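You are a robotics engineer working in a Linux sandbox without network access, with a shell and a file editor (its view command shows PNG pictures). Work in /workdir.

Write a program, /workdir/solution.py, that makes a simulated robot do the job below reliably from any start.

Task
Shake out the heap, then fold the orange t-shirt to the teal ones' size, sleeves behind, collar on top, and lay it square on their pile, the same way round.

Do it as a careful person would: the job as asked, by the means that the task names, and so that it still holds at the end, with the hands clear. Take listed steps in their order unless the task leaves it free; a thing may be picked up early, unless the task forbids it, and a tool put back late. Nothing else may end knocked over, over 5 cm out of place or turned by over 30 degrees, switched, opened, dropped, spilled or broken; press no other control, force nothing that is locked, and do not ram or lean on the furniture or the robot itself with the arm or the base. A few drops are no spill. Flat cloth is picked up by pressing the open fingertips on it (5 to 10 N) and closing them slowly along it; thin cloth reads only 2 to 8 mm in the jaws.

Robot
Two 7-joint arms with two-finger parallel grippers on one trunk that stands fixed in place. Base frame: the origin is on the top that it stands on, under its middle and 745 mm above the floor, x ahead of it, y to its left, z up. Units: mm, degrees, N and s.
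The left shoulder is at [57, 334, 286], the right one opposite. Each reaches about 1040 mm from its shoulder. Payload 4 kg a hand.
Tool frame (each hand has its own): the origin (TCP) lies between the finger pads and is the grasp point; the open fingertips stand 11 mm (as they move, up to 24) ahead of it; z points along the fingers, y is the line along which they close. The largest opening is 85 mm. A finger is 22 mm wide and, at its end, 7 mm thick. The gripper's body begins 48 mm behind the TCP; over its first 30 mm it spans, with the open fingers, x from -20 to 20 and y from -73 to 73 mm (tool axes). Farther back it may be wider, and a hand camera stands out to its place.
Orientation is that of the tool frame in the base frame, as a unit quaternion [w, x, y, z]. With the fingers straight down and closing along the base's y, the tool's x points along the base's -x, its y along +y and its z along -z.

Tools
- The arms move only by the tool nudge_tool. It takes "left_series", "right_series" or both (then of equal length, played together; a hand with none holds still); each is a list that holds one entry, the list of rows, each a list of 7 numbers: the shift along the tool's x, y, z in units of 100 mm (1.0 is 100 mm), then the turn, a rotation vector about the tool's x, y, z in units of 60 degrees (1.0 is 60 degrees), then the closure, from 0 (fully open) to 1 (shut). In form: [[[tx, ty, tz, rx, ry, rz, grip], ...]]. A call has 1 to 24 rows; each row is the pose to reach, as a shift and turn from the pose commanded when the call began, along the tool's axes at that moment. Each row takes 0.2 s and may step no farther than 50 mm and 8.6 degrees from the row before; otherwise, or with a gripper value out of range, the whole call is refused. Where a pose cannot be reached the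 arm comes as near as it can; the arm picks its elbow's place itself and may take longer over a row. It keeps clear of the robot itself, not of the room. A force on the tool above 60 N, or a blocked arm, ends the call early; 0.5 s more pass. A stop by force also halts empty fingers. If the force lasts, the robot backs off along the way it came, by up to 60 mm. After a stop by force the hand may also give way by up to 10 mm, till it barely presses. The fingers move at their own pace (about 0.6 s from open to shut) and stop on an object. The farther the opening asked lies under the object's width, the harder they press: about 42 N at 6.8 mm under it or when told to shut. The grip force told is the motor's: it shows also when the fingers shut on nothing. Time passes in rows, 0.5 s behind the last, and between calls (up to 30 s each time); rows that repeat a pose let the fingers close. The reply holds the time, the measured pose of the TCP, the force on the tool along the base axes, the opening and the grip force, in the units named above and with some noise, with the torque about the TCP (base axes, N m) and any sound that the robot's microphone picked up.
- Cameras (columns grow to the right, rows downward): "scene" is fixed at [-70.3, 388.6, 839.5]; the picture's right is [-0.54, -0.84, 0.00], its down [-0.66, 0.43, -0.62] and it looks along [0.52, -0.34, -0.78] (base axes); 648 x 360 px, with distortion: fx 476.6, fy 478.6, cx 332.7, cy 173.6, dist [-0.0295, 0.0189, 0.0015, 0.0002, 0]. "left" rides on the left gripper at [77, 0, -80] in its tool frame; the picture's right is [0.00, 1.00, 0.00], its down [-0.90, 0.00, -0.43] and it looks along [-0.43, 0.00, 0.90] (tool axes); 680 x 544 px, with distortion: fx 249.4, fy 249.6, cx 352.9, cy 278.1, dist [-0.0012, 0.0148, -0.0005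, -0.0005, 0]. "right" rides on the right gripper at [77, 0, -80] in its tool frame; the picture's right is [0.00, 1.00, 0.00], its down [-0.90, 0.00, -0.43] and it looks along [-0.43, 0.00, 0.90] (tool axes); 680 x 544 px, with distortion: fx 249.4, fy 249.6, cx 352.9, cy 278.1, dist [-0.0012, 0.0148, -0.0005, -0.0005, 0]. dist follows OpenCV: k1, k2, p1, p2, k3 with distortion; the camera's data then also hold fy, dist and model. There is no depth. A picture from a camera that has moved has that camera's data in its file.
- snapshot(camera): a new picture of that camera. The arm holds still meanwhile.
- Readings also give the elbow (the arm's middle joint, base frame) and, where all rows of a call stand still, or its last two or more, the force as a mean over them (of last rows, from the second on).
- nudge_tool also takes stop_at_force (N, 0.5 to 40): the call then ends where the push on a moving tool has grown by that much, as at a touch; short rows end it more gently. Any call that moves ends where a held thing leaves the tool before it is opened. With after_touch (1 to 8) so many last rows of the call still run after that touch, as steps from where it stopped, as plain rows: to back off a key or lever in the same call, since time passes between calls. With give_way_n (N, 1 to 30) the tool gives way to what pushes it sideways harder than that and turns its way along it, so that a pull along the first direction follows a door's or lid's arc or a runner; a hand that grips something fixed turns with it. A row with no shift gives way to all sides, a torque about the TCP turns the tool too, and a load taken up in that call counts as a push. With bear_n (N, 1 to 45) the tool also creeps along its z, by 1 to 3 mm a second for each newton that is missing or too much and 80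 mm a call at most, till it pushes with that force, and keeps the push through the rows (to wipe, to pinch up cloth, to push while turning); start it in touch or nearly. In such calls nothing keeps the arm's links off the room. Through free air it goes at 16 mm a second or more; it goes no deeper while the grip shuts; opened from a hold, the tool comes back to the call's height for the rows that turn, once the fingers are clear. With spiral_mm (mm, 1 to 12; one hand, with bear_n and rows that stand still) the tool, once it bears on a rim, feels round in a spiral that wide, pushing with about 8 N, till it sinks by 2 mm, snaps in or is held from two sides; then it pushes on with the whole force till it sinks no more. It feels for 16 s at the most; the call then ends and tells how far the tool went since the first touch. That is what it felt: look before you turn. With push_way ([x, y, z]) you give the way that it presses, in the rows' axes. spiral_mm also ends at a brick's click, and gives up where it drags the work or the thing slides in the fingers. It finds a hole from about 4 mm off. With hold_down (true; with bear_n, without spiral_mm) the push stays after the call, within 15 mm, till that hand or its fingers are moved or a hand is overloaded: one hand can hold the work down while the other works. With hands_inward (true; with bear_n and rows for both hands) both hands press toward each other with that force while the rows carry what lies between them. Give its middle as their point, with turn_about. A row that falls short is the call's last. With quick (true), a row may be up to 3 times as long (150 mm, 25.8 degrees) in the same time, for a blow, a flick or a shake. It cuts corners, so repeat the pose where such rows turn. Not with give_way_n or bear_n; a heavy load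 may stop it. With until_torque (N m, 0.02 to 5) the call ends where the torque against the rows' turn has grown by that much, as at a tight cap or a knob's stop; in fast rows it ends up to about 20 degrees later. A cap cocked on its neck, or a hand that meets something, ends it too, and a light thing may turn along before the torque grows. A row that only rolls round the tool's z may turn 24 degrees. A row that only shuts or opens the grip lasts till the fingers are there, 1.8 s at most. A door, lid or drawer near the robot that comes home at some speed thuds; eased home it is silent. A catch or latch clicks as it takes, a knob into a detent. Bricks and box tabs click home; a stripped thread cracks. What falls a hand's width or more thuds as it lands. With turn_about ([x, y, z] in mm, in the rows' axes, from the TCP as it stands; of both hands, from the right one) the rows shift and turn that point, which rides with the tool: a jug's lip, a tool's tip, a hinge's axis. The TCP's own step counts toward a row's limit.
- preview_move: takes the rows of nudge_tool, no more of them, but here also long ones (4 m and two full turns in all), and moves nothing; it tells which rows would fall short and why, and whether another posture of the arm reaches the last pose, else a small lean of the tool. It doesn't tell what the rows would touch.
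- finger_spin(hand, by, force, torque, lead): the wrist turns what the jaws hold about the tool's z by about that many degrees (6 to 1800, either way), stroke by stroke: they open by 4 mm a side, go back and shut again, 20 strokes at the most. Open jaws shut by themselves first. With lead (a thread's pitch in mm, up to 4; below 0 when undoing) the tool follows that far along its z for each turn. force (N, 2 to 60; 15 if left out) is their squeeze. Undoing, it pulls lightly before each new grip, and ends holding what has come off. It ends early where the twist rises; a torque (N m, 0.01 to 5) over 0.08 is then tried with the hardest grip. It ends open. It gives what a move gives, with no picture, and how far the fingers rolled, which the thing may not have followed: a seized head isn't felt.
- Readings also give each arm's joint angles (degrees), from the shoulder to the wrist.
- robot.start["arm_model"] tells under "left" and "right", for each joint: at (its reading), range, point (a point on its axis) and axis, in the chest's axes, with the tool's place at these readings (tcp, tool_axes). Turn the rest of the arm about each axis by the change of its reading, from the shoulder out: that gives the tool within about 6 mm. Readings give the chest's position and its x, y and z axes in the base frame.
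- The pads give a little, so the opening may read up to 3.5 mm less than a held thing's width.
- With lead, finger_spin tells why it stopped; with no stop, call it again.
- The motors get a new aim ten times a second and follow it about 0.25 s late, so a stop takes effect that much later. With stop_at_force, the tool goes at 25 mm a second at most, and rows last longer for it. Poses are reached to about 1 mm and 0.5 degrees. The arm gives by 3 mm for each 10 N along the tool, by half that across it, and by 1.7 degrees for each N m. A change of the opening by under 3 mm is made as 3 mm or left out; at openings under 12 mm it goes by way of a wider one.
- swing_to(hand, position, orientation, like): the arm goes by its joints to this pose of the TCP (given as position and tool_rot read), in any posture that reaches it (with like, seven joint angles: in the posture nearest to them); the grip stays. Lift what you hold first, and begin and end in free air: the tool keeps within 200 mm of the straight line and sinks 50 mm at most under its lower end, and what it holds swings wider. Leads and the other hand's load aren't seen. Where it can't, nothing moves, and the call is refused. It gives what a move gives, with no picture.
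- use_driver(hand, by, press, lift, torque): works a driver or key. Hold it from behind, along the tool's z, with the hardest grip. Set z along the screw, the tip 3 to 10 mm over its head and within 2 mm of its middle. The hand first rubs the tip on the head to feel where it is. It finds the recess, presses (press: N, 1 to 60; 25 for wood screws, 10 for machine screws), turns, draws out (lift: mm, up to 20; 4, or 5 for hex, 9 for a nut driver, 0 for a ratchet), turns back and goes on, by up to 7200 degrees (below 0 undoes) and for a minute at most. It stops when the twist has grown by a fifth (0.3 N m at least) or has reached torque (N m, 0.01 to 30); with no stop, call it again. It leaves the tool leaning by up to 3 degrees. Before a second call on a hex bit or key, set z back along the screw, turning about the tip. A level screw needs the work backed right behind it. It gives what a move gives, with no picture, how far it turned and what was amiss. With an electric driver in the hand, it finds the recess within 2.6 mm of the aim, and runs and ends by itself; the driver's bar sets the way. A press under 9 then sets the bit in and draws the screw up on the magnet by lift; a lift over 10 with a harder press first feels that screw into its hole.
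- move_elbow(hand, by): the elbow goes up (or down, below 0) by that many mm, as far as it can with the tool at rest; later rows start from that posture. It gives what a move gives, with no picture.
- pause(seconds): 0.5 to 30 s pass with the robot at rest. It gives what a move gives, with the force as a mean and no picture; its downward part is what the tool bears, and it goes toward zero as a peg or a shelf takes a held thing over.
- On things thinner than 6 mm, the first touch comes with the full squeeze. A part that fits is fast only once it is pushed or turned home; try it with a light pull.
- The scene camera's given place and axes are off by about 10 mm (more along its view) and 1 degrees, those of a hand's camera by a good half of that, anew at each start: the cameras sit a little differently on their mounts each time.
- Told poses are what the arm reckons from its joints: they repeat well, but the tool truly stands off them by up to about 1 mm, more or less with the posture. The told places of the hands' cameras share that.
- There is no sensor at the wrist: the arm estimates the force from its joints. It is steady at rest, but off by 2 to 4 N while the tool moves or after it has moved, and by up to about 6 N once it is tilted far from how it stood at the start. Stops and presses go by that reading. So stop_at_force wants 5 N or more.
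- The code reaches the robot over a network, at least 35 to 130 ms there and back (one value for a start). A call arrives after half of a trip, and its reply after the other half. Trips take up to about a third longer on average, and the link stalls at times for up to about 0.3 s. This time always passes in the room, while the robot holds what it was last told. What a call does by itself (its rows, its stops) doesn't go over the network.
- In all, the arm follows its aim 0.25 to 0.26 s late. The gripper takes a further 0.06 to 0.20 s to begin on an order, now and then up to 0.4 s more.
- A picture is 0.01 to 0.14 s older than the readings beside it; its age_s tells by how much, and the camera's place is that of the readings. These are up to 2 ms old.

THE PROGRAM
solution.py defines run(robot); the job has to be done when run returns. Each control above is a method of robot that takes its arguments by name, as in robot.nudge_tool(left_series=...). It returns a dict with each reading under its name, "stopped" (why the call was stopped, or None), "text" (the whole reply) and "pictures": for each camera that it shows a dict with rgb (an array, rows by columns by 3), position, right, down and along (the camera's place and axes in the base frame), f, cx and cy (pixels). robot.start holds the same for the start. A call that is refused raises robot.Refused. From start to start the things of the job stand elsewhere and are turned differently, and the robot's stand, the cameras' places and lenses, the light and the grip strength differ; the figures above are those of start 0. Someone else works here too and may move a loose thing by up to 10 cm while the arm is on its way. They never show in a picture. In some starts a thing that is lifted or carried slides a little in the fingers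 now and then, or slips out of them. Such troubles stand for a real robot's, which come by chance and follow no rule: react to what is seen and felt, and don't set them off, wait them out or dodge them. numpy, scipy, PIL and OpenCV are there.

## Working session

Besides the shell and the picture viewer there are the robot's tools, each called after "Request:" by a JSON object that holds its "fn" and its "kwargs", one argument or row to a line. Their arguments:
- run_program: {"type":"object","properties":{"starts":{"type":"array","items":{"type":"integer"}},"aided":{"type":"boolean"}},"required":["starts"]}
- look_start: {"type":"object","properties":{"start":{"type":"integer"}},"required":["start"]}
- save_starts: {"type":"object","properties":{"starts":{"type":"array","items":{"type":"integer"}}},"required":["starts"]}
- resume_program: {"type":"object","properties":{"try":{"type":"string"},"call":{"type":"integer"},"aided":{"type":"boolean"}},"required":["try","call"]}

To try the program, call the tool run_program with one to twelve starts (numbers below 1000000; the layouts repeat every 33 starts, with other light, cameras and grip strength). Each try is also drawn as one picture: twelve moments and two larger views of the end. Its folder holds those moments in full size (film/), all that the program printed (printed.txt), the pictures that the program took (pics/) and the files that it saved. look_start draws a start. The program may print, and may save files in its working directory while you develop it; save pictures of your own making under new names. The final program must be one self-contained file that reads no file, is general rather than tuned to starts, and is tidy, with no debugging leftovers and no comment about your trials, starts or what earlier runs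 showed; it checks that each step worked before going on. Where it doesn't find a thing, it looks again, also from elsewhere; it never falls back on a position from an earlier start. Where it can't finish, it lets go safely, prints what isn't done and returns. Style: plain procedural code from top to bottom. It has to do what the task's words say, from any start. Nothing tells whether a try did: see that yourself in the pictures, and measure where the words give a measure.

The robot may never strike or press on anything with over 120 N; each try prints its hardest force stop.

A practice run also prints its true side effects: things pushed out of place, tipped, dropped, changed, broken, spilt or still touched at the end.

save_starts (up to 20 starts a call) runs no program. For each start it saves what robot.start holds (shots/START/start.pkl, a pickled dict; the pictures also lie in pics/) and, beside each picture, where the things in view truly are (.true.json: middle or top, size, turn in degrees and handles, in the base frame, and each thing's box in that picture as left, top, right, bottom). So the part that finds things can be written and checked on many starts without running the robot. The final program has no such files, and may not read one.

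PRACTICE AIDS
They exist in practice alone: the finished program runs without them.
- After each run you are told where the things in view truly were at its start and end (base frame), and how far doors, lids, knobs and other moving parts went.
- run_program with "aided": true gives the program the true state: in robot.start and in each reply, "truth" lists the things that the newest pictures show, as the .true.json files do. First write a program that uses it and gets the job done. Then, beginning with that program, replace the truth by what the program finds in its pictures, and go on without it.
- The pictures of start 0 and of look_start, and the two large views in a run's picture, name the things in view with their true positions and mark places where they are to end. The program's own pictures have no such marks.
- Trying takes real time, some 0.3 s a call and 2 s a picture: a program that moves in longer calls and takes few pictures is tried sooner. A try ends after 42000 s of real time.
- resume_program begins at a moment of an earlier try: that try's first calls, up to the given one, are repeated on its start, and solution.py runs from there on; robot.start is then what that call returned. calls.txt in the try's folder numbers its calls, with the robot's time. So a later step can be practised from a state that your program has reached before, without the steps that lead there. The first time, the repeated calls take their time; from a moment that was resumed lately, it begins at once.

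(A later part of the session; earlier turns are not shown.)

Request:
{"fn": "run_program", "kwargs": {
  "starts": [132,134,135,136,137,139,143,147,149,154,155,157]
}}

```text
start 132: the program crashed; ended at 14 s after 1 calls; force stops 0; side effects: none; picture: runs/013_start132/film.png
truly, at the start (base frame, mm): orange t-shirt middle [182.0, 73.0, 31.0], its own corners (two of the hem, then the upper outer ends) [[212.0, 56.0, 8.0], [200.0, 80.0, 1.0], [209.0, 173.0, 1.0], [125.0, -13.0, 2.0]], the middle of its top edge [141.0, 95.0, 2.0], 21% lying open; folded teal t-shirt middle [468.0, 211.0, 36.0], turned 71.0 degrees; folded teal t-shirt middle [474.0, 220.0, 15.0], turned 69.0 degrees; linen tray middle [471.0, 215.0, 6.0], turned 70.0 degrees
truly, at the end (base frame, mm): orange t-shirt middle [182.0, 73.0, 31.0], its own corners (two of the hem, then the upper outer ends) [[212.0, 56.0, 8.0], [200.0, 80.0, 1.0], [209.0, 173.0, 1.0], [125.0, -13.0, 2.0]], the middle of its top edge [141.0, 95.0, 2.0], 21% lying open; folded teal t-shirt middle [468.0, 211.0, 36.0], turned 71.0 degrees; folded teal t-shirt middle [474.0, 220.0, 15.0], turned 69.0 degrees; linen tray middle [471.0, 215.0, 6.0], turned 70.0 degrees
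Traceback (most recent call last):
  File "solution.py", line 1290, in run
    get_bearings(robot)
    ~~~~~~~~~~~~^^^^^^^
  File "solution.py", line 960, in get_bearings
    views = [(k, picture(robot.start["pictures"][HANDS[k]])) for k in (0, 1)] + survey(380)
                                                                                ~~~~~~^^^^^
  File "solution.py", line 794, in survey
    for k in [k for k in (0, 1) if not swing(k, pair[k])]:
                                       ~~~~~^^^^^^^^^^^^
  File "solution.py", line 711, in swing
    call("swing_to", hand=HANDS[k], position=behind(q, TIP).tolist(),
    ~~~~^^^^^^^^^^^^^^^^^^^^^^^^^^^^^^^^^^^^^^^^^^^^^^^^^^^^^^^^^^^^^
  File "solution.py", line 206, in call
    log(S["n"],name,"t=%.1f real %.0f"%(n["time"],_t.time()-_T0),*[f'| {np.round(measured(k)[:6]).astype(int).tolist()} g {n[h+"_finger_gap"]} F {np.round(n[h+"_wrist_force"]).astype(int).tolist()} sw {swivel(k):.0f} j {np.round(n[h+"_joint angles"]).astype(int).tolist()}' for k,h in enumerate(HANDS)],*(["!!",ex] if ex else []))
    ~~~^^^^^^^^^^^^^^^^^^^^^^^^^^^^^^^^^^^^^^^^^^^^^^^^^^^^^^^^^^^^^^^^^^^^^^^^^^^^^^^^^^^^^^^^^^^^^^^^^^^^^^^^^^^^^^^^^^^^^^^^^^^^^^^^^^^^^^^^^^^^^^^^^^^^^^^^^^^^^^^^^^^^^^^^^^^^^^^^^^^^^^^^^^^^^^^^^^^^^^^^^^^^^^^^^^^^^^^^^^^^^^^^^^^^^^^^^^^^^^^^^^^^^^^^^^^^^^^^^^^^^^^^^^^^^^^^^^^^^^^^^^^^^^^^^^^^^^^^^^^^^^^^^^^^^^^^^^^^^^^^^^^
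  File "solution.py", line 190, in log
    print(*a,file=_LOG); _LOG.flush()
    ~~~~~^^^^^^^^^^^^^^
TypeError: print() got an unexpected keyword argument 'file'

start 134: the program crashed; ended at 14 s after 1 calls; force stops 0; side effects: none; picture: runs/013_start134/film.png
truly, at the start (base frame, mm): orange t-shirt middle [200.0, -153.0, 31.0], its own corners (two of the hem, then the upper outer ends) [[232.0, -163.0, 8.0], [215.0, -142.0, 1.0], [205.0, -49.0, 1.0], [161.0, -249.0, 2.0]], the middle of its top edge [154.0, -140.0, 2.0], 21% lying open; folded teal t-shirt middle [412.0, 49.0, 36.0], turned 25.0 degrees; folded teal t-shirt middle [419.0, 49.0, 15.0], turned 22.0 degrees; linen tray middle [417.0, 50.0, 6.0], turned 24.0 degrees
truly, at the end (base frame, mm): orange t-shirt middle [200.0, -153.0, 31.0], its own corners (two of the hem, then the upper outer ends) [[232.0, -163.0, 8.0], [215.0, -142.0, 1.0], [205.0, -49.0, 1.0], [161.0, -249.0, 2.0]], the middle of its top edge [154.0, -140.0, 2.0], 21% lying open; folded teal t-shirt middle [412.0, 49.0, 36.0], turned 25.0 degrees; folded teal t-shirt middle [419.0, 49.0, 15.0], turned 22.0 degrees; linen tray middle [417.0, 50.0, 6.0], turned 24.0 degrees
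Traceback (most recent call last):
  File "solution.py", line 1290, in run
    get_bearings(robot)
    ~~~~~~~~~~~~^^^^^^^
  File "solution.py", line 960, in get_bearings
    views = [(k, picture(robot.start["pictures"][HANDS[k]])) for k in (0, 1)] + survey(380)
                                                                                ~~~~~~^^^^^
  File "solution.py", line 794, in survey
    for k in [k for k in (0, 1) if not swing(k, pair[k])]:
                                       ~~~~~^^^^^^^^^^^^
  File "solution.py", line 711, in swing
    call("swing_to", hand=HANDS[k], position=behind(q, TIP).tolist(),
    ~~~~^^^^^^^^^^^^^^^^^^^^^^^^^^^^^^^^^^^^^^^^^^^^^^^^^^^^^^^^^^^^^
  File "solution.py", line 206, in call
    log(S["n"],name,"t=%.1f real %.0f"%(n["time"],_t.time()-_T0),*[f'| {np.round(measured(k)[:6]).astype(int).tolist()} g {n[h+"_finger_gap"]} F {np.round(n[h+"_wrist_force"]).astype(int).tolist()} sw {swivel(k):.0f} j {np.round(n[h+"_joint angles"]).astype(int).tolist()}' for k,h in enumerate(HANDS)],*(["!!",ex] if ex else []))
    ~~~^^^^^^^^^^^^^^^^^^^^^^^^^^^^^^^^^^^^^^^^^^^^^^^^^^^^^^^^^^^^^^^^^^^^^^^^^^^^^^^^^^^^^^^^^^^^^^^^^^^^^^^^^^^^^^^^^^^^^^^^^^^^^^^^^^^^^^^^^^^^^^^^^^^^^^^^^^^^^^^^^^^^^^^^^^^^^^^^^^^^^^^^^^^^^^^^^^^^^^^^^^^^^^^^^^^^^^^^^^^^^^^^^^^^^^^^^^^^^^^^^^^^^^^^^^^^^^^^^^^^^^^^^^^^^^^^^^^^^^^^^^^^^^^^^^^^^^^^^^^^^^^^^^^^^^^^^^^^^^^^^^^
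  File "solution.py", line 190, in log
    print(*a,file=_LOG); _LOG.flush()
    ~~~~~^^^^^^^^^^^^^^
TypeError: print() got an unexpected keyword argument 'file'

start 135: the program crashed; ended at 14 s after 1 calls; force stops 0; side effects: none; picture: runs/013_start135/film.png
truly, at the start (base frame, mm): orange t-shirt middle [185.0, -140.0, 31.0], its own corners (two of the hem, then the upper outer ends) [[218.0, -146.0, 8.0], [200.0, -127.0, 1.0], [179.0, -36.0, 1.0], [158.0, -240.0, 2.0]], the middle of its top edge [139.0, -132.0, 2.0], 22% lying open; folded teal t-shirt middle [431.0, 57.0, 36.0], turned 65.0 degrees; folded teal t-shirt middle [434.0, 63.0, 15.0], turned 63.0 degrees; linen tray middle [435.0, 61.0, 6.0], turned 64.0 degrees
truly, at the end (base frame, mm): orange t-shirt middle [185.0, -140.0, 31.0], its own corners (two of the hem, then the upper outer ends) [[218.0, -146.0, 8.0], [200.0, -127.0, 1.0], [179.0, -36.0, 1.0], [158.0, -240.0, 2.0]], the middle of its top edge [139.0, -132.0, 2.0], 22% lying open; folded teal t-shirt middle [431.0, 57.0, 36.0], turned 65.0 degrees; folded teal t-shirt middle [434.0, 63.0, 15.0], turned 63.0 degrees; linen tray middle [435.0, 61.0, 6.0], turned 64.0 degrees
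Traceback (most recent call last):
  File "solution.py", line 1290, in run
    get_bearings(robot)
    ~~~~~~~~~~~~^^^^^^^
  File "solution.py", line 960, in get_bearings
    views = [(k, picture(robot.start["pictures"][HANDS[k]])) for k in (0, 1)] + survey(380)
                                                                                ~~~~~~^^^^^
  File "solution.py", line 794, in survey
    for k in [k for k in (0, 1) if not swing(k, pair[k])]:
                                       ~~~~~^^^^^^^^^^^^
  File "solution.py", line 711, in swing
    call("swing_to", hand=HANDS[k], position=behind(q, TIP).tolist(),
    ~~~~^^^^^^^^^^^^^^^^^^^^^^^^^^^^^^^^^^^^^^^^^^^^^^^^^^^^^^^^^^^^^
  File "solution.py", line 206, in call
    log(S["n"],name,"t=%.1f real %.0f"%(n["time"],_t.time()-_T0),*[f'| {np.round(measured(k)[:6]).astype(int).tolist()} g {n[h+"_finger_gap"]} F {np.round(n[h+"_wrist_force"]).astype(int).tolist()} sw {swivel(k):.0f} j {np.round(n[h+"_joint angles"]).astype(int).tolist()}' for k,h in enumerate(HANDS)],*(["!!",ex] if ex else []))
    ~~~^^^^^^^^^^^^^^^^^^^^^^^^^^^^^^^^^^^^^^^^^^^^^^^^^^^^^^^^^^^^^^^^^^^^^^^^^^^^^^^^^^^^^^^^^^^^^^^^^^^^^^^^^^^^^^^^^^^^^^^^^^^^^^^^^^^^^^^^^^^^^^^^^^^^^^^^^^^^^^^^^^^^^^^^^^^^^^^^^^^^^^^^^^^^^^^^^^^^^^^^^^^^^^^^^^^^^^^^^^^^^^^^^^^^^^^^^^^^^^^^^^^^^^^^^^^^^^^^^^^^^^^^^^^^^^^^^^^^^^^^^^^^^^^^^^^^^^^^^^^^^^^^^^^^^^^^^^^^^^^^^^^
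  File "solution.py", line 190, in log
    print(*a,file=_LOG); _LOG.flush()
    ~~~~~^^^^^^^^^^^^^^
TypeError: print() got an unexpected keyword argument 'file'

start 136: the program crashed; ended at 14 s after 1 calls; force stops 0; side effects: none; picture: runs/013_start136/film.png
truly, at the start (base frame, mm): orange t-shirt middle [237.0, -49.0, 31.0], its own corners (two of the hem, then the upper outer ends) [[268.0, -62.0, 8.0], [254.0, -39.0, 1.0], [253.0, 54.0, 1.0], [189.0, -140.0, 2.0]], the middle of its top edge [194.0, -31.0, 2.0], 21% lying open; folded teal t-shirt middle [450.0, 133.0, 36.0], turned 35.0 degrees; folded teal t-shirt middle [461.0, 140.0, 15.0], turned 32.0 degrees; linen tray middle [455.0, 135.0, 6.0], turned 33.0 degrees
truly, at the end (base frame, mm): orange t-shirt middle [237.0, -49.0, 31.0], its own corners (two of the hem, then the upper outer ends) [[268.0, -62.0, 8.0], [254.0, -39.0, 1.0], [253.0, 54.0, 1.0], [189.0, -140.0, 2.0]], the middle of its top edge [194.0, -31.0, 2.0], 21% lying open; folded teal t-shirt middle [450.0, 133.0, 36.0], turned 35.0 degrees; folded teal t-shirt middle [461.0, 140.0, 15.0], turned 32.0 degrees; linen tray middle [455.0, 135.0, 6.0], turned 33.0 degrees
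Traceback (most recent call last):
  File "solution.py", line 1290, in run
    get_bearings(robot)
    ~~~~~~~~~~~~^^^^^^^
  File "solution.py", line 960, in get_bearings
    views = [(k, picture(robot.start["pictures"][HANDS[k]])) for k in (0, 1)] + survey(380)
                                                                                ~~~~~~^^^^^
  File "solution.py", line 794, in survey
    for k in [k for k in (0, 1) if not swing(k, pair[k])]:
                                       ~~~~~^^^^^^^^^^^^
  File "solution.py", line 711, in swing
    call("swing_to", hand=HANDS[k], position=behind(q, TIP).tolist(),
    ~~~~^^^^^^^^^^^^^^^^^^^^^^^^^^^^^^^^^^^^^^^^^^^^^^^^^^^^^^^^^^^^^
  File "solution.py", line 206, in call
    log(S["n"],name,"t=%.1f real %.0f"%(n["time"],_t.time()-_T0),*[f'| {np.round(measured(k)[:6]).astype(int).tolist()} g {n[h+"_finger_gap"]} F {np.round(n[h+"_wrist_force"]).astype(int).tolist()} sw {swivel(k):.0f} j {np.round(n[h+"_joint angles"]).astype(int).tolist()}' for k,h in enumerate(HANDS)],*(["!!",ex] if ex else []))
    ~~~^^^^^^^^^^^^^^^^^^^^^^^^^^^^^^^^^^^^^^^^^^^^^^^^^^^^^^^^^^^^^^^^^^^^^^^^^^^^^^^^^^^^^^^^^^^^^^^^^^^^^^^^^^^^^^^^^^^^^^^^^^^^^^^^^^^^^^^^^^^^^^^^^^^^^^^^^^^^^^^^^^^^^^^^^^^^^^^^^^^^^^^^^^^^^^^^^^^^^^^^^^^^^^^^^^^^^^^^^^^^^^^^^^^^^^^^^^^^^^^^^^^^^^^^^^^^^^^^^^^^^^^^^^^^^^^^^^^^^^^^^^^^^^^^^^^^^^^^^^^^^^^^^^^^^^^^^^^^^^^^^^^
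  File "solution.py", line 190, in log
    print(*a,file=_LOG); _LOG.flush()
    ~~~~~^^^^^^^^^^^^^^
TypeError: print() got an unexpected keyword argument 'file'

start 137: the program crashed; ended at 14 s after 1 calls; force stops 0; side effects: none; picture: runs/013_start137/film.png
truly, at the start (base frame, mm): orange t-shirt middle [133.0, -128.0, 31.0], its own corners (two of the hem, then the upper outer ends) [[160.0, -148.0, 8.0], [151.0, -123.0, 1.0], [172.0, -31.0, 1.0], [66.0, -206.0, 2.0]], the middle of its top edge [94.0, -101.0, 2.0], 21% lying open; folded teal t-shirt middle [434.0, 108.0, 36.0], turned 73.0 degrees; folded teal t-shirt middle [440.0, 118.0, 15.0], turned 70.0 degrees; linen tray middle [436.0, 113.0, 6.0], turned 72.0 degrees
truly, at the end (base frame, mm): orange t-shirt middle [133.0, -128.0, 31.0], its own corners (two of the hem, then the upper outer ends) [[160.0, -148.0, 8.0], [151.0, -123.0, 1.0], [172.0, -31.0, 1.0], [66.0, -206.0, 2.0]], the middle of its top edge [94.0, -101.0, 2.0], 21% lying open; folded teal t-shirt middle [434.0, 108.0, 36.0], turned 73.0 degrees; folded teal t-shirt middle [440.0, 118.0, 15.0], turned 70.0 degrees; linen tray middle [436.0, 113.0, 6.0], turned 72.0 degrees
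Traceback (most recent call last):
  File "solution.py", line 1290, in run
    get_bearings(robot)
    ~~~~~~~~~~~~^^^^^^^
  File "solution.py", line 960, in get_bearings
    views = [(k, picture(robot.start["pictures"][HANDS[k]])) for k in (0, 1)] + survey(380)
                                                                                ~~~~~~^^^^^
  File "solution.py", line 794, in survey
    for k in [k for k in (0, 1) if not swing(k, pair[k])]:
                                       ~~~~~^^^^^^^^^^^^
  File "solution.py", line 711, in swing
    call("swing_to", hand=HANDS[k], position=behind(q, TIP).tolist(),
    ~~~~^^^^^^^^^^^^^^^^^^^^^^^^^^^^^^^^^^^^^^^^^^^^^^^^^^^^^^^^^^^^^
  File "solution.py", line 206, in call
    log(S["n"],name,"t=%.1f real %.0f"%(n["time"],_t.time()-_T0),*[f'| {np.round(measured(k)[:6]).astype(int).tolist()} g {n[h+"_finger_gap"]} F {np.round(n[h+"_wrist_force"]).astype(int).tolist()} sw {swivel(k):.0f} j {np.round(n[h+"_joint angles"]).astype(int).tolist()}' for k,h in enumerate(HANDS)],*(["!!",ex] if ex else []))
    ~~~^^^^^^^^^^^^^^^^^^^^^^^^^^^^^^^^^^^^^^^^^^^^^^^^^^^^^^^^^^^^^^^^^^^^^^^^^^^^^^^^^^^^^^^^^^^^^^^^^^^^^^^^^^^^^^^^^^^^^^^^^^^^^^^^^^^^^^^^^^^^^^^^^^^^^^^^^^^^^^^^^^^^^^^^^^^^^^^^^^^^^^^^^^^^^^^^^^^^^^^^^^^^^^^^^^^^^^^^^^^^^^^^^^^^^^^^^^^^^^^^^^^^^^^^^^^^^^^^^^^^^^^^^^^^^^^^^^^^^^^^^^^^^^^^^^^^^^^^^^^^^^^^^^^^^^^^^^^^^^^^^^^
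  File "solution.py", line 190, in log
    print(*a,file=_LOG); _LOG.flush()
    ~~~~~^^^^^^^^^^^^^^
TypeError: print() got an unexpected keyword argument 'file'

start 139: the program crashed; ended at 14 s after 1 calls; force stops 0; side effects: none; picture: runs/013_start139/film.png
truly, at the start (base frame, mm): orange t-shirt middle [228.0, -39.0, 31.0], its own corners (two of the hem, then the upper outer ends) [[259.0, -52.0, 8.0], [245.0, -30.0, 1.0], [243.0, 64.0, 1.0], [181.0, -131.0, 2.0]], the middle of its top edge [184.0, -22.0, 2.0], 21% lying open; folded teal t-shirt middle [414.0, 187.0, 36.0], turned 62.0 degrees; folded teal t-shirt middle [415.0, 191.0, 15.0], turned 59.0 degrees; linen tray middle [417.0, 191.0, 6.0], turned 61.0 degrees
truly, at the end (base frame, mm): orange t-shirt middle [228.0, -39.0, 31.0], its own corners (two of the hem, then the upper outer ends) [[259.0, -52.0, 8.0], [245.0, -30.0, 1.0], [243.0, 64.0, 1.0], [181.0, -131.0, 2.0]], the middle of its top edge [184.0, -22.0, 2.0], 21% lying open; folded teal t-shirt middle [414.0, 187.0, 36.0], turned 62.0 degrees; folded teal t-shirt middle [415.0, 191.0, 15.0], turned 59.0 degrees; linen tray middle [417.0, 191.0, 6.0], turned 61.0 degrees
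Traceback (most recent call last):
  File "solution.py", line 1290, in run
    get_bearings(robot)
    ~~~~~~~~~~~~^^^^^^^
  File "solution.py", line 960, in get_bearings
    views = [(k, picture(robot.start["pictures"][HANDS[k]])) for k in (0, 1)] + survey(380)
                                                                                ~~~~~~^^^^^
  File "solution.py", line 794, in survey
    for k in [k for k in (0, 1) if not swing(k, pair[k])]:
                                       ~~~~~^^^^^^^^^^^^
  File "solution.py", line 711, in swing
    call("swing_to", hand=HANDS[k], position=behind(q, TIP).tolist(),
    ~~~~^^^^^^^^^^^^^^^^^^^^^^^^^^^^^^^^^^^^^^^^^^^^^^^^^^^^^^^^^^^^^
  File "solution.py", line 206, in call
    log(S["n"],name,"t=%.1f real %.0f"%(n["time"],_t.time()-_T0),*[f'| {np.round(measured(k)[:6]).astype(int).tolist()} g {n[h+"_finger_gap"]} F {np.round(n[h+"_wrist_force"]).astype(int).tolist()} sw {swivel(k):.0f} j {np.round(n[h+"_joint angles"]).astype(int).tolist()}' for k,h in enumerate(HANDS)],*(["!!",ex] if ex else []))
    ~~~^^^^^^^^^^^^^^^^^^^^^^^^^^^^^^^^^^^^^^^^^^^^^^^^^^^^^^^^^^^^^^^^^^^^^^^^^^^^^^^^^^^^^^^^^^^^^^^^^^^^^^^^^^^^^^^^^^^^^^^^^^^^^^^^^^^^^^^^^^^^^^^^^^^^^^^^^^^^^^^^^^^^^^^^^^^^^^^^^^^^^^^^^^^^^^^^^^^^^^^^^^^^^^^^^^^^^^^^^^^^^^^^^^^^^^^^^^^^^^^^^^^^^^^^^^^^^^^^^^^^^^^^^^^^^^^^^^^^^^^^^^^^^^^^^^^^^^^^^^^^^^^^^^^^^^^^^^^^^^^^^^^
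  File "solution.py", line 190, in log
    print(*a,file=_LOG); _LOG.flush()
    ~~~~~^^^^^^^^^^^^^^
TypeError: print() got an unexpected keyword argument 'file'

start 143: the program crashed; ended at 14 s after 1 calls; force stops 0; side effects: none; picture: runs/013_start143/film.png
truly, at the start (base frame, mm): orange t-shirt middle [268.0, -88.0, 31.0], its own corners (two of the hem, then the upper outer ends) [[291.0, -112.0, 8.0], [287.0, -86.0, 1.0], [324.0, 0.0, 1.0], [187.0, -152.0, 2.0]], the middle of its top edge [235.0, -54.0, 2.0], 22% lying open; folded teal t-shirt middle [542.0, 69.0, 36.0], turned 64.0 degrees; folded teal t-shirt middle [544.0, 74.0, 15.0], turned 61.0 degrees; linen tray middle [545.0, 73.0, 6.0], turned 63.0 degrees
truly, at the end (base frame, mm): orange t-shirt middle [268.0, -88.0, 31.0], its own corners (two of the hem, then the upper outer ends) [[291.0, -112.0, 8.0], [287.0, -86.0, 1.0], [324.0, 0.0, 1.0], [187.0, -152.0, 2.0]], the middle of its top edge [235.0, -54.0, 2.0], 22% lying open; folded teal t-shirt middle [542.0, 69.0, 36.0], turned 64.0 degrees
Traceback (most recent call last):
  File "solution.py", line 1290, in run
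    get_bearings(robot)
    ~~~~~~~~~~~~^^^^^^^
  File "solution.py", line 960, in get_bearings
    views = [(k, picture(robot.start["pictures"][HANDS[k]])) for k in (0, 1)] + survey(380)
                                                                                ~~~~~~^^^^^
  File "solution.py", line 794, in survey
    for k in [k for k in (0, 1) if not swing(k, pair[k])]:
                                       ~~~~~^^^^^^^^^^^^
  File "solution.py", line 711, in swing
    call("swing_to", hand=HANDS[k], position=behind(q, TIP).tolist(),
    ~~~~^^^^^^^^^^^^^^^^^^^^^^^^^^^^^^^^^^^^^^^^^^^^^^^^^^^^^^^^^^^^^
  File "solution.py", line 206, in call
    log(S["n"],name,"t=%.1f real %.0f"%(n["time"],_t.time()-_T0),*[f'| {np.round(measured(k)[:6]).astype(int).tolist()} g {n[h+"_finger_gap"]} F {np.round(n[h+"_wrist_force"]).astype(int).tolist()} sw {swivel(k):.0f} j {np.round(n[h+"_joint angles"]).astype(int).tolist()}' for k,h in enumerate(HANDS)],*(["!!",ex] if ex else []))
    ~~~^^^^^^^^^^^^^^^^^^^^^^^^^^^^^^^^^^^^^^^^^^^^^^^^^^^^^^^^^^^^^^^^^^^^^^^^^^^^^^^^^^^^^^^^^^^^^^^^^^^^^^^^^^^^^^^^^^^^^^^^^^^^^^^^^^^^^^^^^^^^^^^^^^^^^^^^^^^^^^^^^^^^^^^^^^^^^^^^^^^^^^^^^^^^^^^^^^^^^^^^^^^^^^^^^^^^^^^^^^^^^^^^^^^^^^^^^^^^^^^^^^^^^^^^^^^^^^^^^^^^^^^^^^^^^^^^^^^^^^^^^^^^^^^^^^^^^^^^^^^^^^^^^^^^^^^^^^^^^^^^^^^
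  File "solution.py", line 190, in log
    print(*a,file=_LOG); _LOG.flush()
    ~~~~~^^^^^^^^^^^^^^
TypeError: print() got an unexpected keyword argument 'file'

start 147: the program crashed; ended at 13 s after 1 calls; force stops 0; side effects: none; picture: runs/013_start147/film.png
truly, at the start (base frame, mm): orange t-shirt middle [202.0, -194.0, 31.0], its own corners (two of the hem, then the upper outer ends) [[230.0, -214.0, 8.0], [221.0, -189.0, 1.0], [240.0, -98.0, 1.0], [135.0, -273.0, 2.0]], the middle of its top edge [163.0, -168.0, 2.0], 21% lying open; folded teal t-shirt middle [385.0, 0.0, 36.0], turned 26.0 degrees; folded teal t-shirt middle [392.0, 1.0, 15.0], turned 24.0 degrees; linen tray middle [390.0, 2.0, 6.0], turned 25.0 degrees
truly, at the end (base frame, mm): orange t-shirt middle [202.0, -194.0, 31.0], its own corners (two of the hem, then the upper outer ends) [[230.0, -214.0, 8.0], [221.0, -189.0, 1.0], [240.0, -98.0, 1.0], [135.0, -273.0, 2.0]], the middle of its top edge [163.0, -168.0, 2.0], 21% lying open; folded teal t-shirt middle [385.0, 0.0, 36.0], turned 26.0 degrees; folded teal t-shirt middle [392.0, 1.0, 15.0], turned 24.0 degrees; linen tray middle [390.0, 2.0, 6.0], turned 25.0 degrees
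Traceback (most recent call last):
  File "solution.py", line 1290, in run
    get_bearings(robot)
    ~~~~~~~~~~~~^^^^^^^
  File "solution.py", line 960, in get_bearings
    views = [(k, picture(robot.start["pictures"][HANDS[k]])) for k in (0, 1)] + survey(380)
                                                                                ~~~~~~^^^^^
  File "solution.py", line 794, in survey
    for k in [k for k in (0, 1) if not swing(k, pair[k])]:
                                       ~~~~~^^^^^^^^^^^^
  File "solution.py", line 711, in swing
    call("swing_to", hand=HANDS[k], position=behind(q, TIP).tolist(),
    ~~~~^^^^^^^^^^^^^^^^^^^^^^^^^^^^^^^^^^^^^^^^^^^^^^^^^^^^^^^^^^^^^
  File "solution.py", line 206, in call
    log(S["n"],name,"t=%.1f real %.0f"%(n["time"],_t.time()-_T0),*[f'| {np.round(measured(k)[:6]).astype(int).tolist()} g {n[h+"_finger_gap"]} F {np.round(n[h+"_wrist_force"]).astype(int).tolist()} sw {swivel(k):.0f} j {np.round(n[h+"_joint angles"]).astype(int).tolist()}' for k,h in enumerate(HANDS)],*(["!!",ex] if ex else []))
    ~~~^^^^^^^^^^^^^^^^^^^^^^^^^^^^^^^^^^^^^^^^^^^^^^^^^^^^^^^^^^^^^^^^^^^^^^^^^^^^^^^^^^^^^^^^^^^^^^^^^^^^^^^^^^^^^^^^^^^^^^^^^^^^^^^^^^^^^^^^^^^^^^^^^^^^^^^^^^^^^^^^^^^^^^^^^^^^^^^^^^^^^^^^^^^^^^^^^^^^^^^^^^^^^^^^^^^^^^^^^^^^^^^^^^^^^^^^^^^^^^^^^^^^^^^^^^^^^^^^^^^^^^^^^^^^^^^^^^^^^^^^^^^^^^^^^^^^^^^^^^^^^^^^^^^^^^^^^^^^^^^^^^^
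  File "solution.py", line 190, in log
    print(*a,file=_LOG); _LOG.flush()
    ~~~~~^^^^^^^^^^^^^^
TypeError: print() got an unexpected keyword argument 'file'

start 149: the program crashed; ended at 14 s after 1 calls; force stops 0; side effects: none; picture: runs/013_start149/film.png
truly, at the start (base frame, mm): orange t-shirt middle [261.0, -87.0, 31.0], its own corners (two of the hem, then the upper outer ends) [[282.0, -113.0, 8.0], [280.0, -86.0, 1.0], [321.0, -2.0, 1.0], [177.0, -148.0, 2.0]], the middle of its top edge [229.0, -52.0, 2.0], 21% lying open; folded teal t-shirt middle [491.0, 97.0, 36.0], turned 73.0 degrees; folded teal t-shirt middle [498.0, 107.0, 15.0], turned 70.0 degrees; linen tray middle [494.0, 101.0, 6.0], turned 71.0 degrees
truly, at the end (base frame, mm): orange t-shirt middle [261.0, -87.0, 31.0], its own corners (two of the hem, then the upper outer ends) [[282.0, -113.0, 8.0], [280.0, -86.0, 1.0], [321.0, -2.0, 1.0], [177.0, -148.0, 2.0]], the middle of its top edge [229.0, -52.0, 2.0], 21% lying open; folded teal t-shirt middle [491.0, 97.0, 36.0], turned 73.0 degrees; folded teal t-shirt middle [498.0, 107.0, 15.0], turned 70.0 degrees; linen tray middle [494.0, 101.0, 6.0], turned 71.0 degrees
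Traceback (most recent call last):
  File "solution.py", line 1290, in run
    get_bearings(robot)
    ~~~~~~~~~~~~^^^^^^^
  File "solution.py", line 960, in get_bearings
    views = [(k, picture(robot.start["pictures"][HANDS[k]])) for k in (0, 1)] + survey(380)
                                                                                ~~~~~~^^^^^
  File "solution.py", line 794, in survey
    for k in [k for k in (0, 1) if not swing(k, pair[k])]:
                                       ~~~~~^^^^^^^^^^^^
  File "solution.py", line 711, in swing
    call("swing_to", hand=HANDS[k], position=behind(q, TIP).tolist(),
    ~~~~^^^^^^^^^^^^^^^^^^^^^^^^^^^^^^^^^^^^^^^^^^^^^^^^^^^^^^^^^^^^^
  File "solution.py", line 206, in call
    log(S["n"],name,"t=%.1f real %.0f"%(n["time"],_t.time()-_T0),*[f'| {np.round(measured(k)[:6]).astype(int).tolist()} g {n[h+"_finger_gap"]} F {np.round(n[h+"_wrist_force"]).astype(int).tolist()} sw {swivel(k):.0f} j {np.round(n[h+"_joint angles"]).astype(int).tolist()}' for k,h in enumerate(HANDS)],*(["!!",ex] if ex else []))
    ~~~^^^^^^^^^^^^^^^^^^^^^^^^^^^^^^^^^^^^^^^^^^^^^^^^^^^^^^^^^^^^^^^^^^^^^^^^^^^^^^^^^^^^^^^^^^^^^^^^^^^^^^^^^^^^^^^^^^^^^^^^^^^^^^^^^^^^^^^^^^^^^^^^^^^^^^^^^^^^^^^^^^^^^^^^^^^^^^^^^^^^^^^^^^^^^^^^^^^^^^^^^^^^^^^^^^^^^^^^^^^^^^^^^^^^^^^^^^^^^^^^^^^^^^^^^^^^^^^^^^^^^^^^^^^^^^^^^^^^^^^^^^^^^^^^^^^^^^^^^^^^^^^^^^^^^^^^^^^^^^^^^^^
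  File "solution.py", line 190, in log
    print(*a,file=_LOG); _LOG.flush()
    ~~~~~^^^^^^^^^^^^^^
TypeError: print() got an unexpected keyword argument 'file'

start 154: the program crashed; ended at 14 s after 1 calls; force stops 0; side effects: none; picture: runs/013_start154/film.png
truly, at the start (base frame, mm): orange t-shirt middle [159.0, -158.0, 31.0], its own corners (two of the hem, then the upper outer ends) [[191.0, -168.0, 8.0], [175.0, -147.0, 1.0], [165.0, -54.0, 1.0], [119.0, -254.0, 2.0]], the middle of its top edge [113.0, -145.0, 2.0], 22% lying open; folded teal t-shirt middle [371.0, 1.0, 36.0], turned 40.0 degrees; folded teal t-shirt middle [382.0, 9.0, 15.0], turned 37.0 degrees; linen tray middle [376.0, 3.0, 6.0], turned 39.0 degrees
truly, at the end (base frame, mm): orange t-shirt middle [159.0, -158.0, 31.0], its own corners (two of the hem, then the upper outer ends) [[191.0, -168.0, 8.0], [175.0, -147.0, 1.0], [165.0, -54.0, 1.0], [119.0, -254.0, 2.0]], the middle of its top edge [113.0, -145.0, 2.0], 22% lying open; folded teal t-shirt middle [371.0, 1.0, 36.0], turned 40.0 degrees; folded teal t-shirt middle [382.0, 9.0, 15.0], turned 37.0 degrees; linen tray middle [376.0, 3.0, 6.0], turned 39.0 degrees
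Traceback (most recent call last):
  File "solution.py", line 1290, in run
    get_bearings(robot)
    ~~~~~~~~~~~~^^^^^^^
  File "solution.py", line 960, in get_bearings
    views = [(k, picture(robot.start["pictures"][HANDS[k]])) for k in (0, 1)] + survey(380)
                                                                                ~~~~~~^^^^^
  File "solution.py", line 794, in survey
    for k in [k for k in (0, 1) if not swing(k, pair[k])]:
                                       ~~~~~^^^^^^^^^^^^
  File "solution.py", line 711, in swing
    call("swing_to", hand=HANDS[k], position=behind(q, TIP).tolist(),
    ~~~~^^^^^^^^^^^^^^^^^^^^^^^^^^^^^^^^^^^^^^^^^^^^^^^^^^^^^^^^^^^^^
  File "solution.py", line 206, in call
    log(S["n"],name,"t=%.1f real %.0f"%(n["time"],_t.time()-_T0),*[f'| {np.round(measured(k)[:6]).astype(int).tolist()} g {n[h+"_finger_gap"]} F {np.round(n[h+"_wrist_force"]).astype(int).tolist()} sw {swivel(k):.0f} j {np.round(n[h+"_joint angles"]).astype(int).tolist()}' for k,h in enumerate(HANDS)],*(["!!",ex] if ex else []))
    ~~~^^^^^^^^^^^^^^^^^^^^^^^^^^^^^^^^^^^^^^^^^^^^^^^^^^^^^^^^^^^^^^^^^^^^^^^^^^^^^^^^^^^^^^^^^^^^^^^^^^^^^^^^^^^^^^^^^^^^^^^^^^^^^^^^^^^^^^^^^^^^^^^^^^^^^^^^^^^^^^^^^^^^^^^^^^^^^^^^^^^^^^^^^^^^^^^^^^^^^^^^^^^^^^^^^^^^^^^^^^^^^^^^^^^^^^^^^^^^^^^^^^^^^^^^^^^^^^^^^^^^^^^^^^^^^^^^^^^^^^^^^^^^^^^^^^^^^^^^^^^^^^^^^^^^^^^^^^^^^^^^^^^
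  File "solution.py", line 190, in log
    print(*a,file=_LOG); _LOG.flush()
    ~~~~~^^^^^^^^^^^^^^
TypeError: print() got an unexpected keyword argument 'file'

start 155: the program crashed; ended at 14 s after 1 calls; force stops 0; side effects: none; picture: runs/013_start155/film.png
truly, at the start (base frame, mm): orange t-shirt middle [166.0, -194.0, 31.0], its own corners (two of the hem, then the upper outer ends) [[200.0, -195.0, 8.0], [178.0, -179.0, 1.0], [143.0, -93.0, 1.0], [155.0, -297.0, 2.0]], the middle of its top edge [119.0, -194.0, 2.0], 22% lying open; folded teal t-shirt middle [396.0, 33.0, 36.0], turned 51.0 degrees; folded teal t-shirt middle [398.0, 38.0, 15.0], turned 49.0 degrees; linen tray middle [400.0, 37.0, 6.0], turned 50.0 degrees
truly, at the end (base frame, mm): orange t-shirt middle [166.0, -194.0, 31.0], its own corners (two of the hem, then the upper outer ends) [[200.0, -195.0, 8.0], [178.0, -179.0, 1.0], [143.0, -93.0, 1.0], [155.0, -297.0, 2.0]], the middle of its top edge [119.0, -194.0, 2.0], 22% lying open; folded teal t-shirt middle [396.0, 33.0, 36.0], turned 51.0 degrees; folded teal t-shirt middle [398.0, 38.0, 15.0], turned 49.0 degrees; linen tray middle [400.0, 37.0, 6.0], turned 50.0 degrees
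Traceback (most recent call last):
  File "solution.py", line 1290, in run
    get_bearings(robot)
    ~~~~~~~~~~~~^^^^^^^
  File "solution.py", line 960, in get_bearings
    views = [(k, picture(robot.start["pictures"][HANDS[k]])) for k in (0, 1)] + survey(380)
                                                                                ~~~~~~^^^^^
  File "solution.py", line 794, in survey
    for k in [k for k in (0, 1) if not swing(k, pair[k])]:
                                       ~~~~~^^^^^^^^^^^^
  File "solution.py", line 711, in swing
    call("swing_to", hand=HANDS[k], position=behind(q, TIP).tolist(),
    ~~~~^^^^^^^^^^^^^^^^^^^^^^^^^^^^^^^^^^^^^^^^^^^^^^^^^^^^^^^^^^^^^
  File "solution.py", line 206, in call
    log(S["n"],name,"t=%.1f real %.0f"%(n["time"],_t.time()-_T0),*[f'| {np.round(measured(k)[:6]).astype(int).tolist()} g {n[h+"_finger_gap"]} F {np.round(n[h+"_wrist_force"]).astype(int).tolist()} sw {swivel(k):.0f} j {np.round(n[h+"_joint angles"]).astype(int).tolist()}' for k,h in enumerate(HANDS)],*(["!!",ex] if ex else []))
    ~~~^^^^^^^^^^^^^^^^^^^^^^^^^^^^^^^^^^^^^^^^^^^^^^^^^^^^^^^^^^^^^^^^^^^^^^^^^^^^^^^^^^^^^^^^^^^^^^^^^^^^^^^^^^^^^^^^^^^^^^^^^^^^^^^^^^^^^^^^^^^^^^^^^^^^^^^^^^^^^^^^^^^^^^^^^^^^^^^^^^^^^^^^^^^^^^^^^^^^^^^^^^^^^^^^^^^^^^^^^^^^^^^^^^^^^^^^^^^^^^^^^^^^^^^^^^^^^^^^^^^^^^^^^^^^^^^^^^^^^^^^^^^^^^^^^^^^^^^^^^^^^^^^^^^^^^^^^^^^^^^^^^^
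  File "solution.py", line 190, in log
    print(*a,file=_LOG); _LOG.flush()
    ~~~~~^^^^^^^^^^^^^^
TypeError: print() got an unexpected keyword argument 'file'

start 157: the program crashed; ended at 14 s after 1 calls; force stops 0; side effects: none; picture: runs/013_start157/film.png
truly, at the start (base frame, mm): orange t-shirt middle [250.0, -95.0, 31.0], its own corners (two of the hem, then the upper outer ends) [[281.0, -109.0, 8.0], [267.0, -87.0, 1.0], [268.0, 7.0, 1.0], [200.0, -186.0, 2.0]], the middle of its top edge [207.0, -77.0, 2.0], 21% lying open; folded teal t-shirt middle [465.0, 171.0, 36.0], turned 44.0 degrees; folded teal t-shirt middle [473.0, 177.0, 15.0], turned 41.0 degrees; linen tray middle [470.0, 174.0, 6.0], turned 43.0 degrees
truly, at the end (base frame, mm): orange t-shirt middle [250.0, -95.0, 31.0], its own corners (two of the hem, then the upper outer ends) [[281.0, -109.0, 8.0], [267.0, -87.0, 1.0], [268.0, 7.0, 1.0], [200.0, -186.0, 2.0]], the middle of its top edge [207.0, -77.0, 2.0], 21% lying open; folded teal t-shirt middle [465.0, 171.0, 36.0], turned 44.0 degrees; folded teal t-shirt middle [473.0, 177.0, 15.0], turned 41.0 degrees; linen tray middle [470.0, 174.0, 6.0], turned 43.0 degrees
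Traceback (most recent call last):
  File "solution.py", line 1290, in run
    get_bearings(robot)
    ~~~~~~~~~~~~^^^^^^^
  File "solution.py", line 960, in get_bearings
    views = [(k, picture(robot.start["pictures"][HANDS[k]])) for k in (0, 1)] + survey(380)
                                                                                ~~~~~~^^^^^
  File "solution.py", line 794, in survey
    for k in [k for k in (0, 1) if not swing(k, pair[k])]:
                                       ~~~~~^^^^^^^^^^^^
  File "solution.py", line 711, in swing
    call("swing_to", hand=HANDS[k], position=behind(q, TIP).tolist(),
    ~~~~^^^^^^^^^^^^^^^^^^^^^^^^^^^^^^^^^^^^^^^^^^^^^^^^^^^^^^^^^^^^^
  File "solution.py", line 206, in call
    log(S["n"],name,"t=%.1f real %.0f"%(n["time"],_t.time()-_T0),*[f'| {np.round(measured(k)[:6]).astype(int).tolist()} g {n[h+"_finger_gap"]} F {np.round(n[h+"_wrist_force"]).astype(int).tolist()} sw {swivel(k):.0f} j {np.round(n[h+"_joint angles"]).astype(int).tolist()}' for k,h in enumerate(HANDS)],*(["!!",ex] if ex else []))
    ~~~^^^^^^^^^^^^^^^^^^^^^^^^^^^^^^^^^^^^^^^^^^^^^^^^^^^^^^^^^^^^^^^^^^^^^^^^^^^^^^^^^^^^^^^^^^^^^^^^^^^^^^^^^^^^^^^^^^^^^^^^^^^^^^^^^^^^^^^^^^^^^^^^^^^^^^^^^^^^^^^^^^^^^^^^^^^^^^^^^^^^^^^^^^^^^^^^^^^^^^^^^^^^^^^^^^^^^^^^^^^^^^^^^^^^^^^^^^^^^^^^^^^^^^^^^^^^^^^^^^^^^^^^^^^^^^^^^^^^^^^^^^^^^^^^^^^^^^^^^^^^^^^^^^^^^^^^^^^^^^^^^^^
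  File "solution.py", line 190, in log
    print(*a,file=_LOG); _LOG.flush()
    ~~~~~^^^^^^^^^^^^^^
TypeError: print() got an unexpected keyword argument 'file'
```

```bash
cd /workdir && cat dev/hook.py && echo ------- && cat dev/e8.py && echo ------ && cat dev/mk2.sh && wc -l src/*.py
```

```text
import time as _t, json as _j
_T0=_t.time(); _call=call; _LOG=open("log.txt","w")
def log(*a):
    print(*a,file=_LOG); _LOG.flush()
def call(name,**kw):
    try: r=_call(name,**kw)
    except Exception as e:
        log("REFUSED",name,e); raise
    S["n"]=S.get("n",0)+1
    if r.get("truth"):
        S.setdefault("truth",{})
        for t in r["truth"]:
            n=t["name"].split()[0]
            if n!="folded" or t["centre"][2]>25: S["truth"][n]=t
    ex=[l for l in r["text"].split("\n") if not l.startswith(("time","left_","right_","chest","left joints","right joints"))]
    if name=="preview_move": log(S["n"],name,r["text"][:400].replace("\n"," | ")); return r
    if name=="snapshot":
        log(S["n"],name,kw["camera"],"TRUTH",_j.dumps(r.get("truth"))); return r
    n=S["now"]
    log(S["n"],name,"t=%.1f real %.0f"%(n["time"],_t.time()-_T0),*[f'| {np.round(measured(k)[:6]).astype(int).tolist()} g {n[h+"_finger_gap"]} F {np.round(n[h+"_wrist_force"]).astype(int).tolist()} sw {swivel(k):.0f} j {np.round(n[h+"_joint angles"]).astype(int).tolist()}' for k,h in enumerate(HANDS)],*(["!!",ex] if ex else []))
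    return r
def swivel(k):
    reach = behind(measured(k), TIP + HAND) - SHOULDERS[k]
    a, b = np.cross(reach, reading(k, "elbow") - SHOULDERS[k]), np.cross(reach, [0, 0, 1])
    return np.degrees(np.arctan2(length(np.cross(a, b)), a @ b))
import pickle as _p
def keep(pic):
    S["kept"]=S.get("kept",0)+1
    _p.dump(dict({k:pic[k] for k in ("rgb","lens","place","axes")},truth=S.get("truth"),n=S["n"],pile={k:v for k,v in S["pile"].items() if k!="pic"},shirt={k:v for k,v in S["shirt"].items() if k!="pic"},tag=S.get("tag","heap")),open("keep%02d.pkl"%S["kept"],"wb"))
_ec=elbows_clear
def elbows_clear(keys):
    ok=_ec(keys)
    if not ok: log("ELBOW",np.round(np.array(keys)[-1]).tolist())
    return ok
-------

_perform, _see_shirt, _slide, _setdown, _print = perform, see_shirt, slide_tray, set_down, print
def print(*a): _print(*a); log("SETBACK", *a)
def perform(step, *a):
    S["tag"] = {"shake_out": "shake", "lay_flat": "flat", "fold_in_half": "half", "lay_on_pile": "pile", "straighten": "straighten"}.get(step.__name__) or ("left" if a[1] > 0 else "right")
    log("STEP", S["tag"]); _perform(step, *a)
def slide_tray(*a):
    log("STEP", "tray"); log("REP tray", S["pile"]["centre"].round(), "to", a[0].round()); _slide(*a)
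def see_shirt():
    _see_shirt(); tag = S.get("tag", "heap"); sh = S["shirt"]; keep(sh["pic"]); out = [tag, "t %.0f cov %.2f" % (S["now"]["time"], coverage())]
    try:
        if tag == "heap": out += [S["pile"]["half"].round(), S["pile"]["top"], S["table"][1]]
        if tag == "shake": c, _ = corners(-1); out += ["hem %.0f edge %.0f" % (length(c[0] - c[1]), past_edges(sh["edge"]).max())]
        if tag in ("flat", "left", "right", "straighten"):
            hem, way, tall, p = body({"left": 1, "right": -1}.get(tag, 0))
            out += ["tall %.0f edge %.0f" % (tall, past_edges(sh["edge"]).max())] + [side_at(p, np.linspace(40, tall - 45, 5), s).round().tolist() for s in SIDES]
        if tag in ("half", "pile"):
            c, way, tall, h = band(); out += ["tall %.0f" % tall, h.sum(0)[::2].round().tolist()]
        if tag == "pile":
            pl = S["pile"]; p = local(sh["edge"], pl["centre"], pl["way"])
            out += ["beyond", (np.array([p.max(0), -p.min(0)]) - pl["half"] - 4).T.round().tolist(), round(wrap(way - pl["way"]), 1), is_on_pile(), collar_shows()]
    except Setback as e: out += [e]
    log("REP", *out)
------
#!/bin/sh
# usage: mk2.sh extra files (relative to /workdir)
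cd /workdir; cat src/a_motion.py dev/hook.py src/b_plan.py src/c_see.py src/d_steps.py src/e_cloth.py src/f_run.py "$@" > solution.py; python3 -m py_compile solution.py && wc solution.py
  185 src/a_motion.py
  230 src/b_plan.py
  251 src/c_see.py
  270 src/d_steps.py
  255 src/e_cloth.py
   76 src/f_run.py
 1267 total
```

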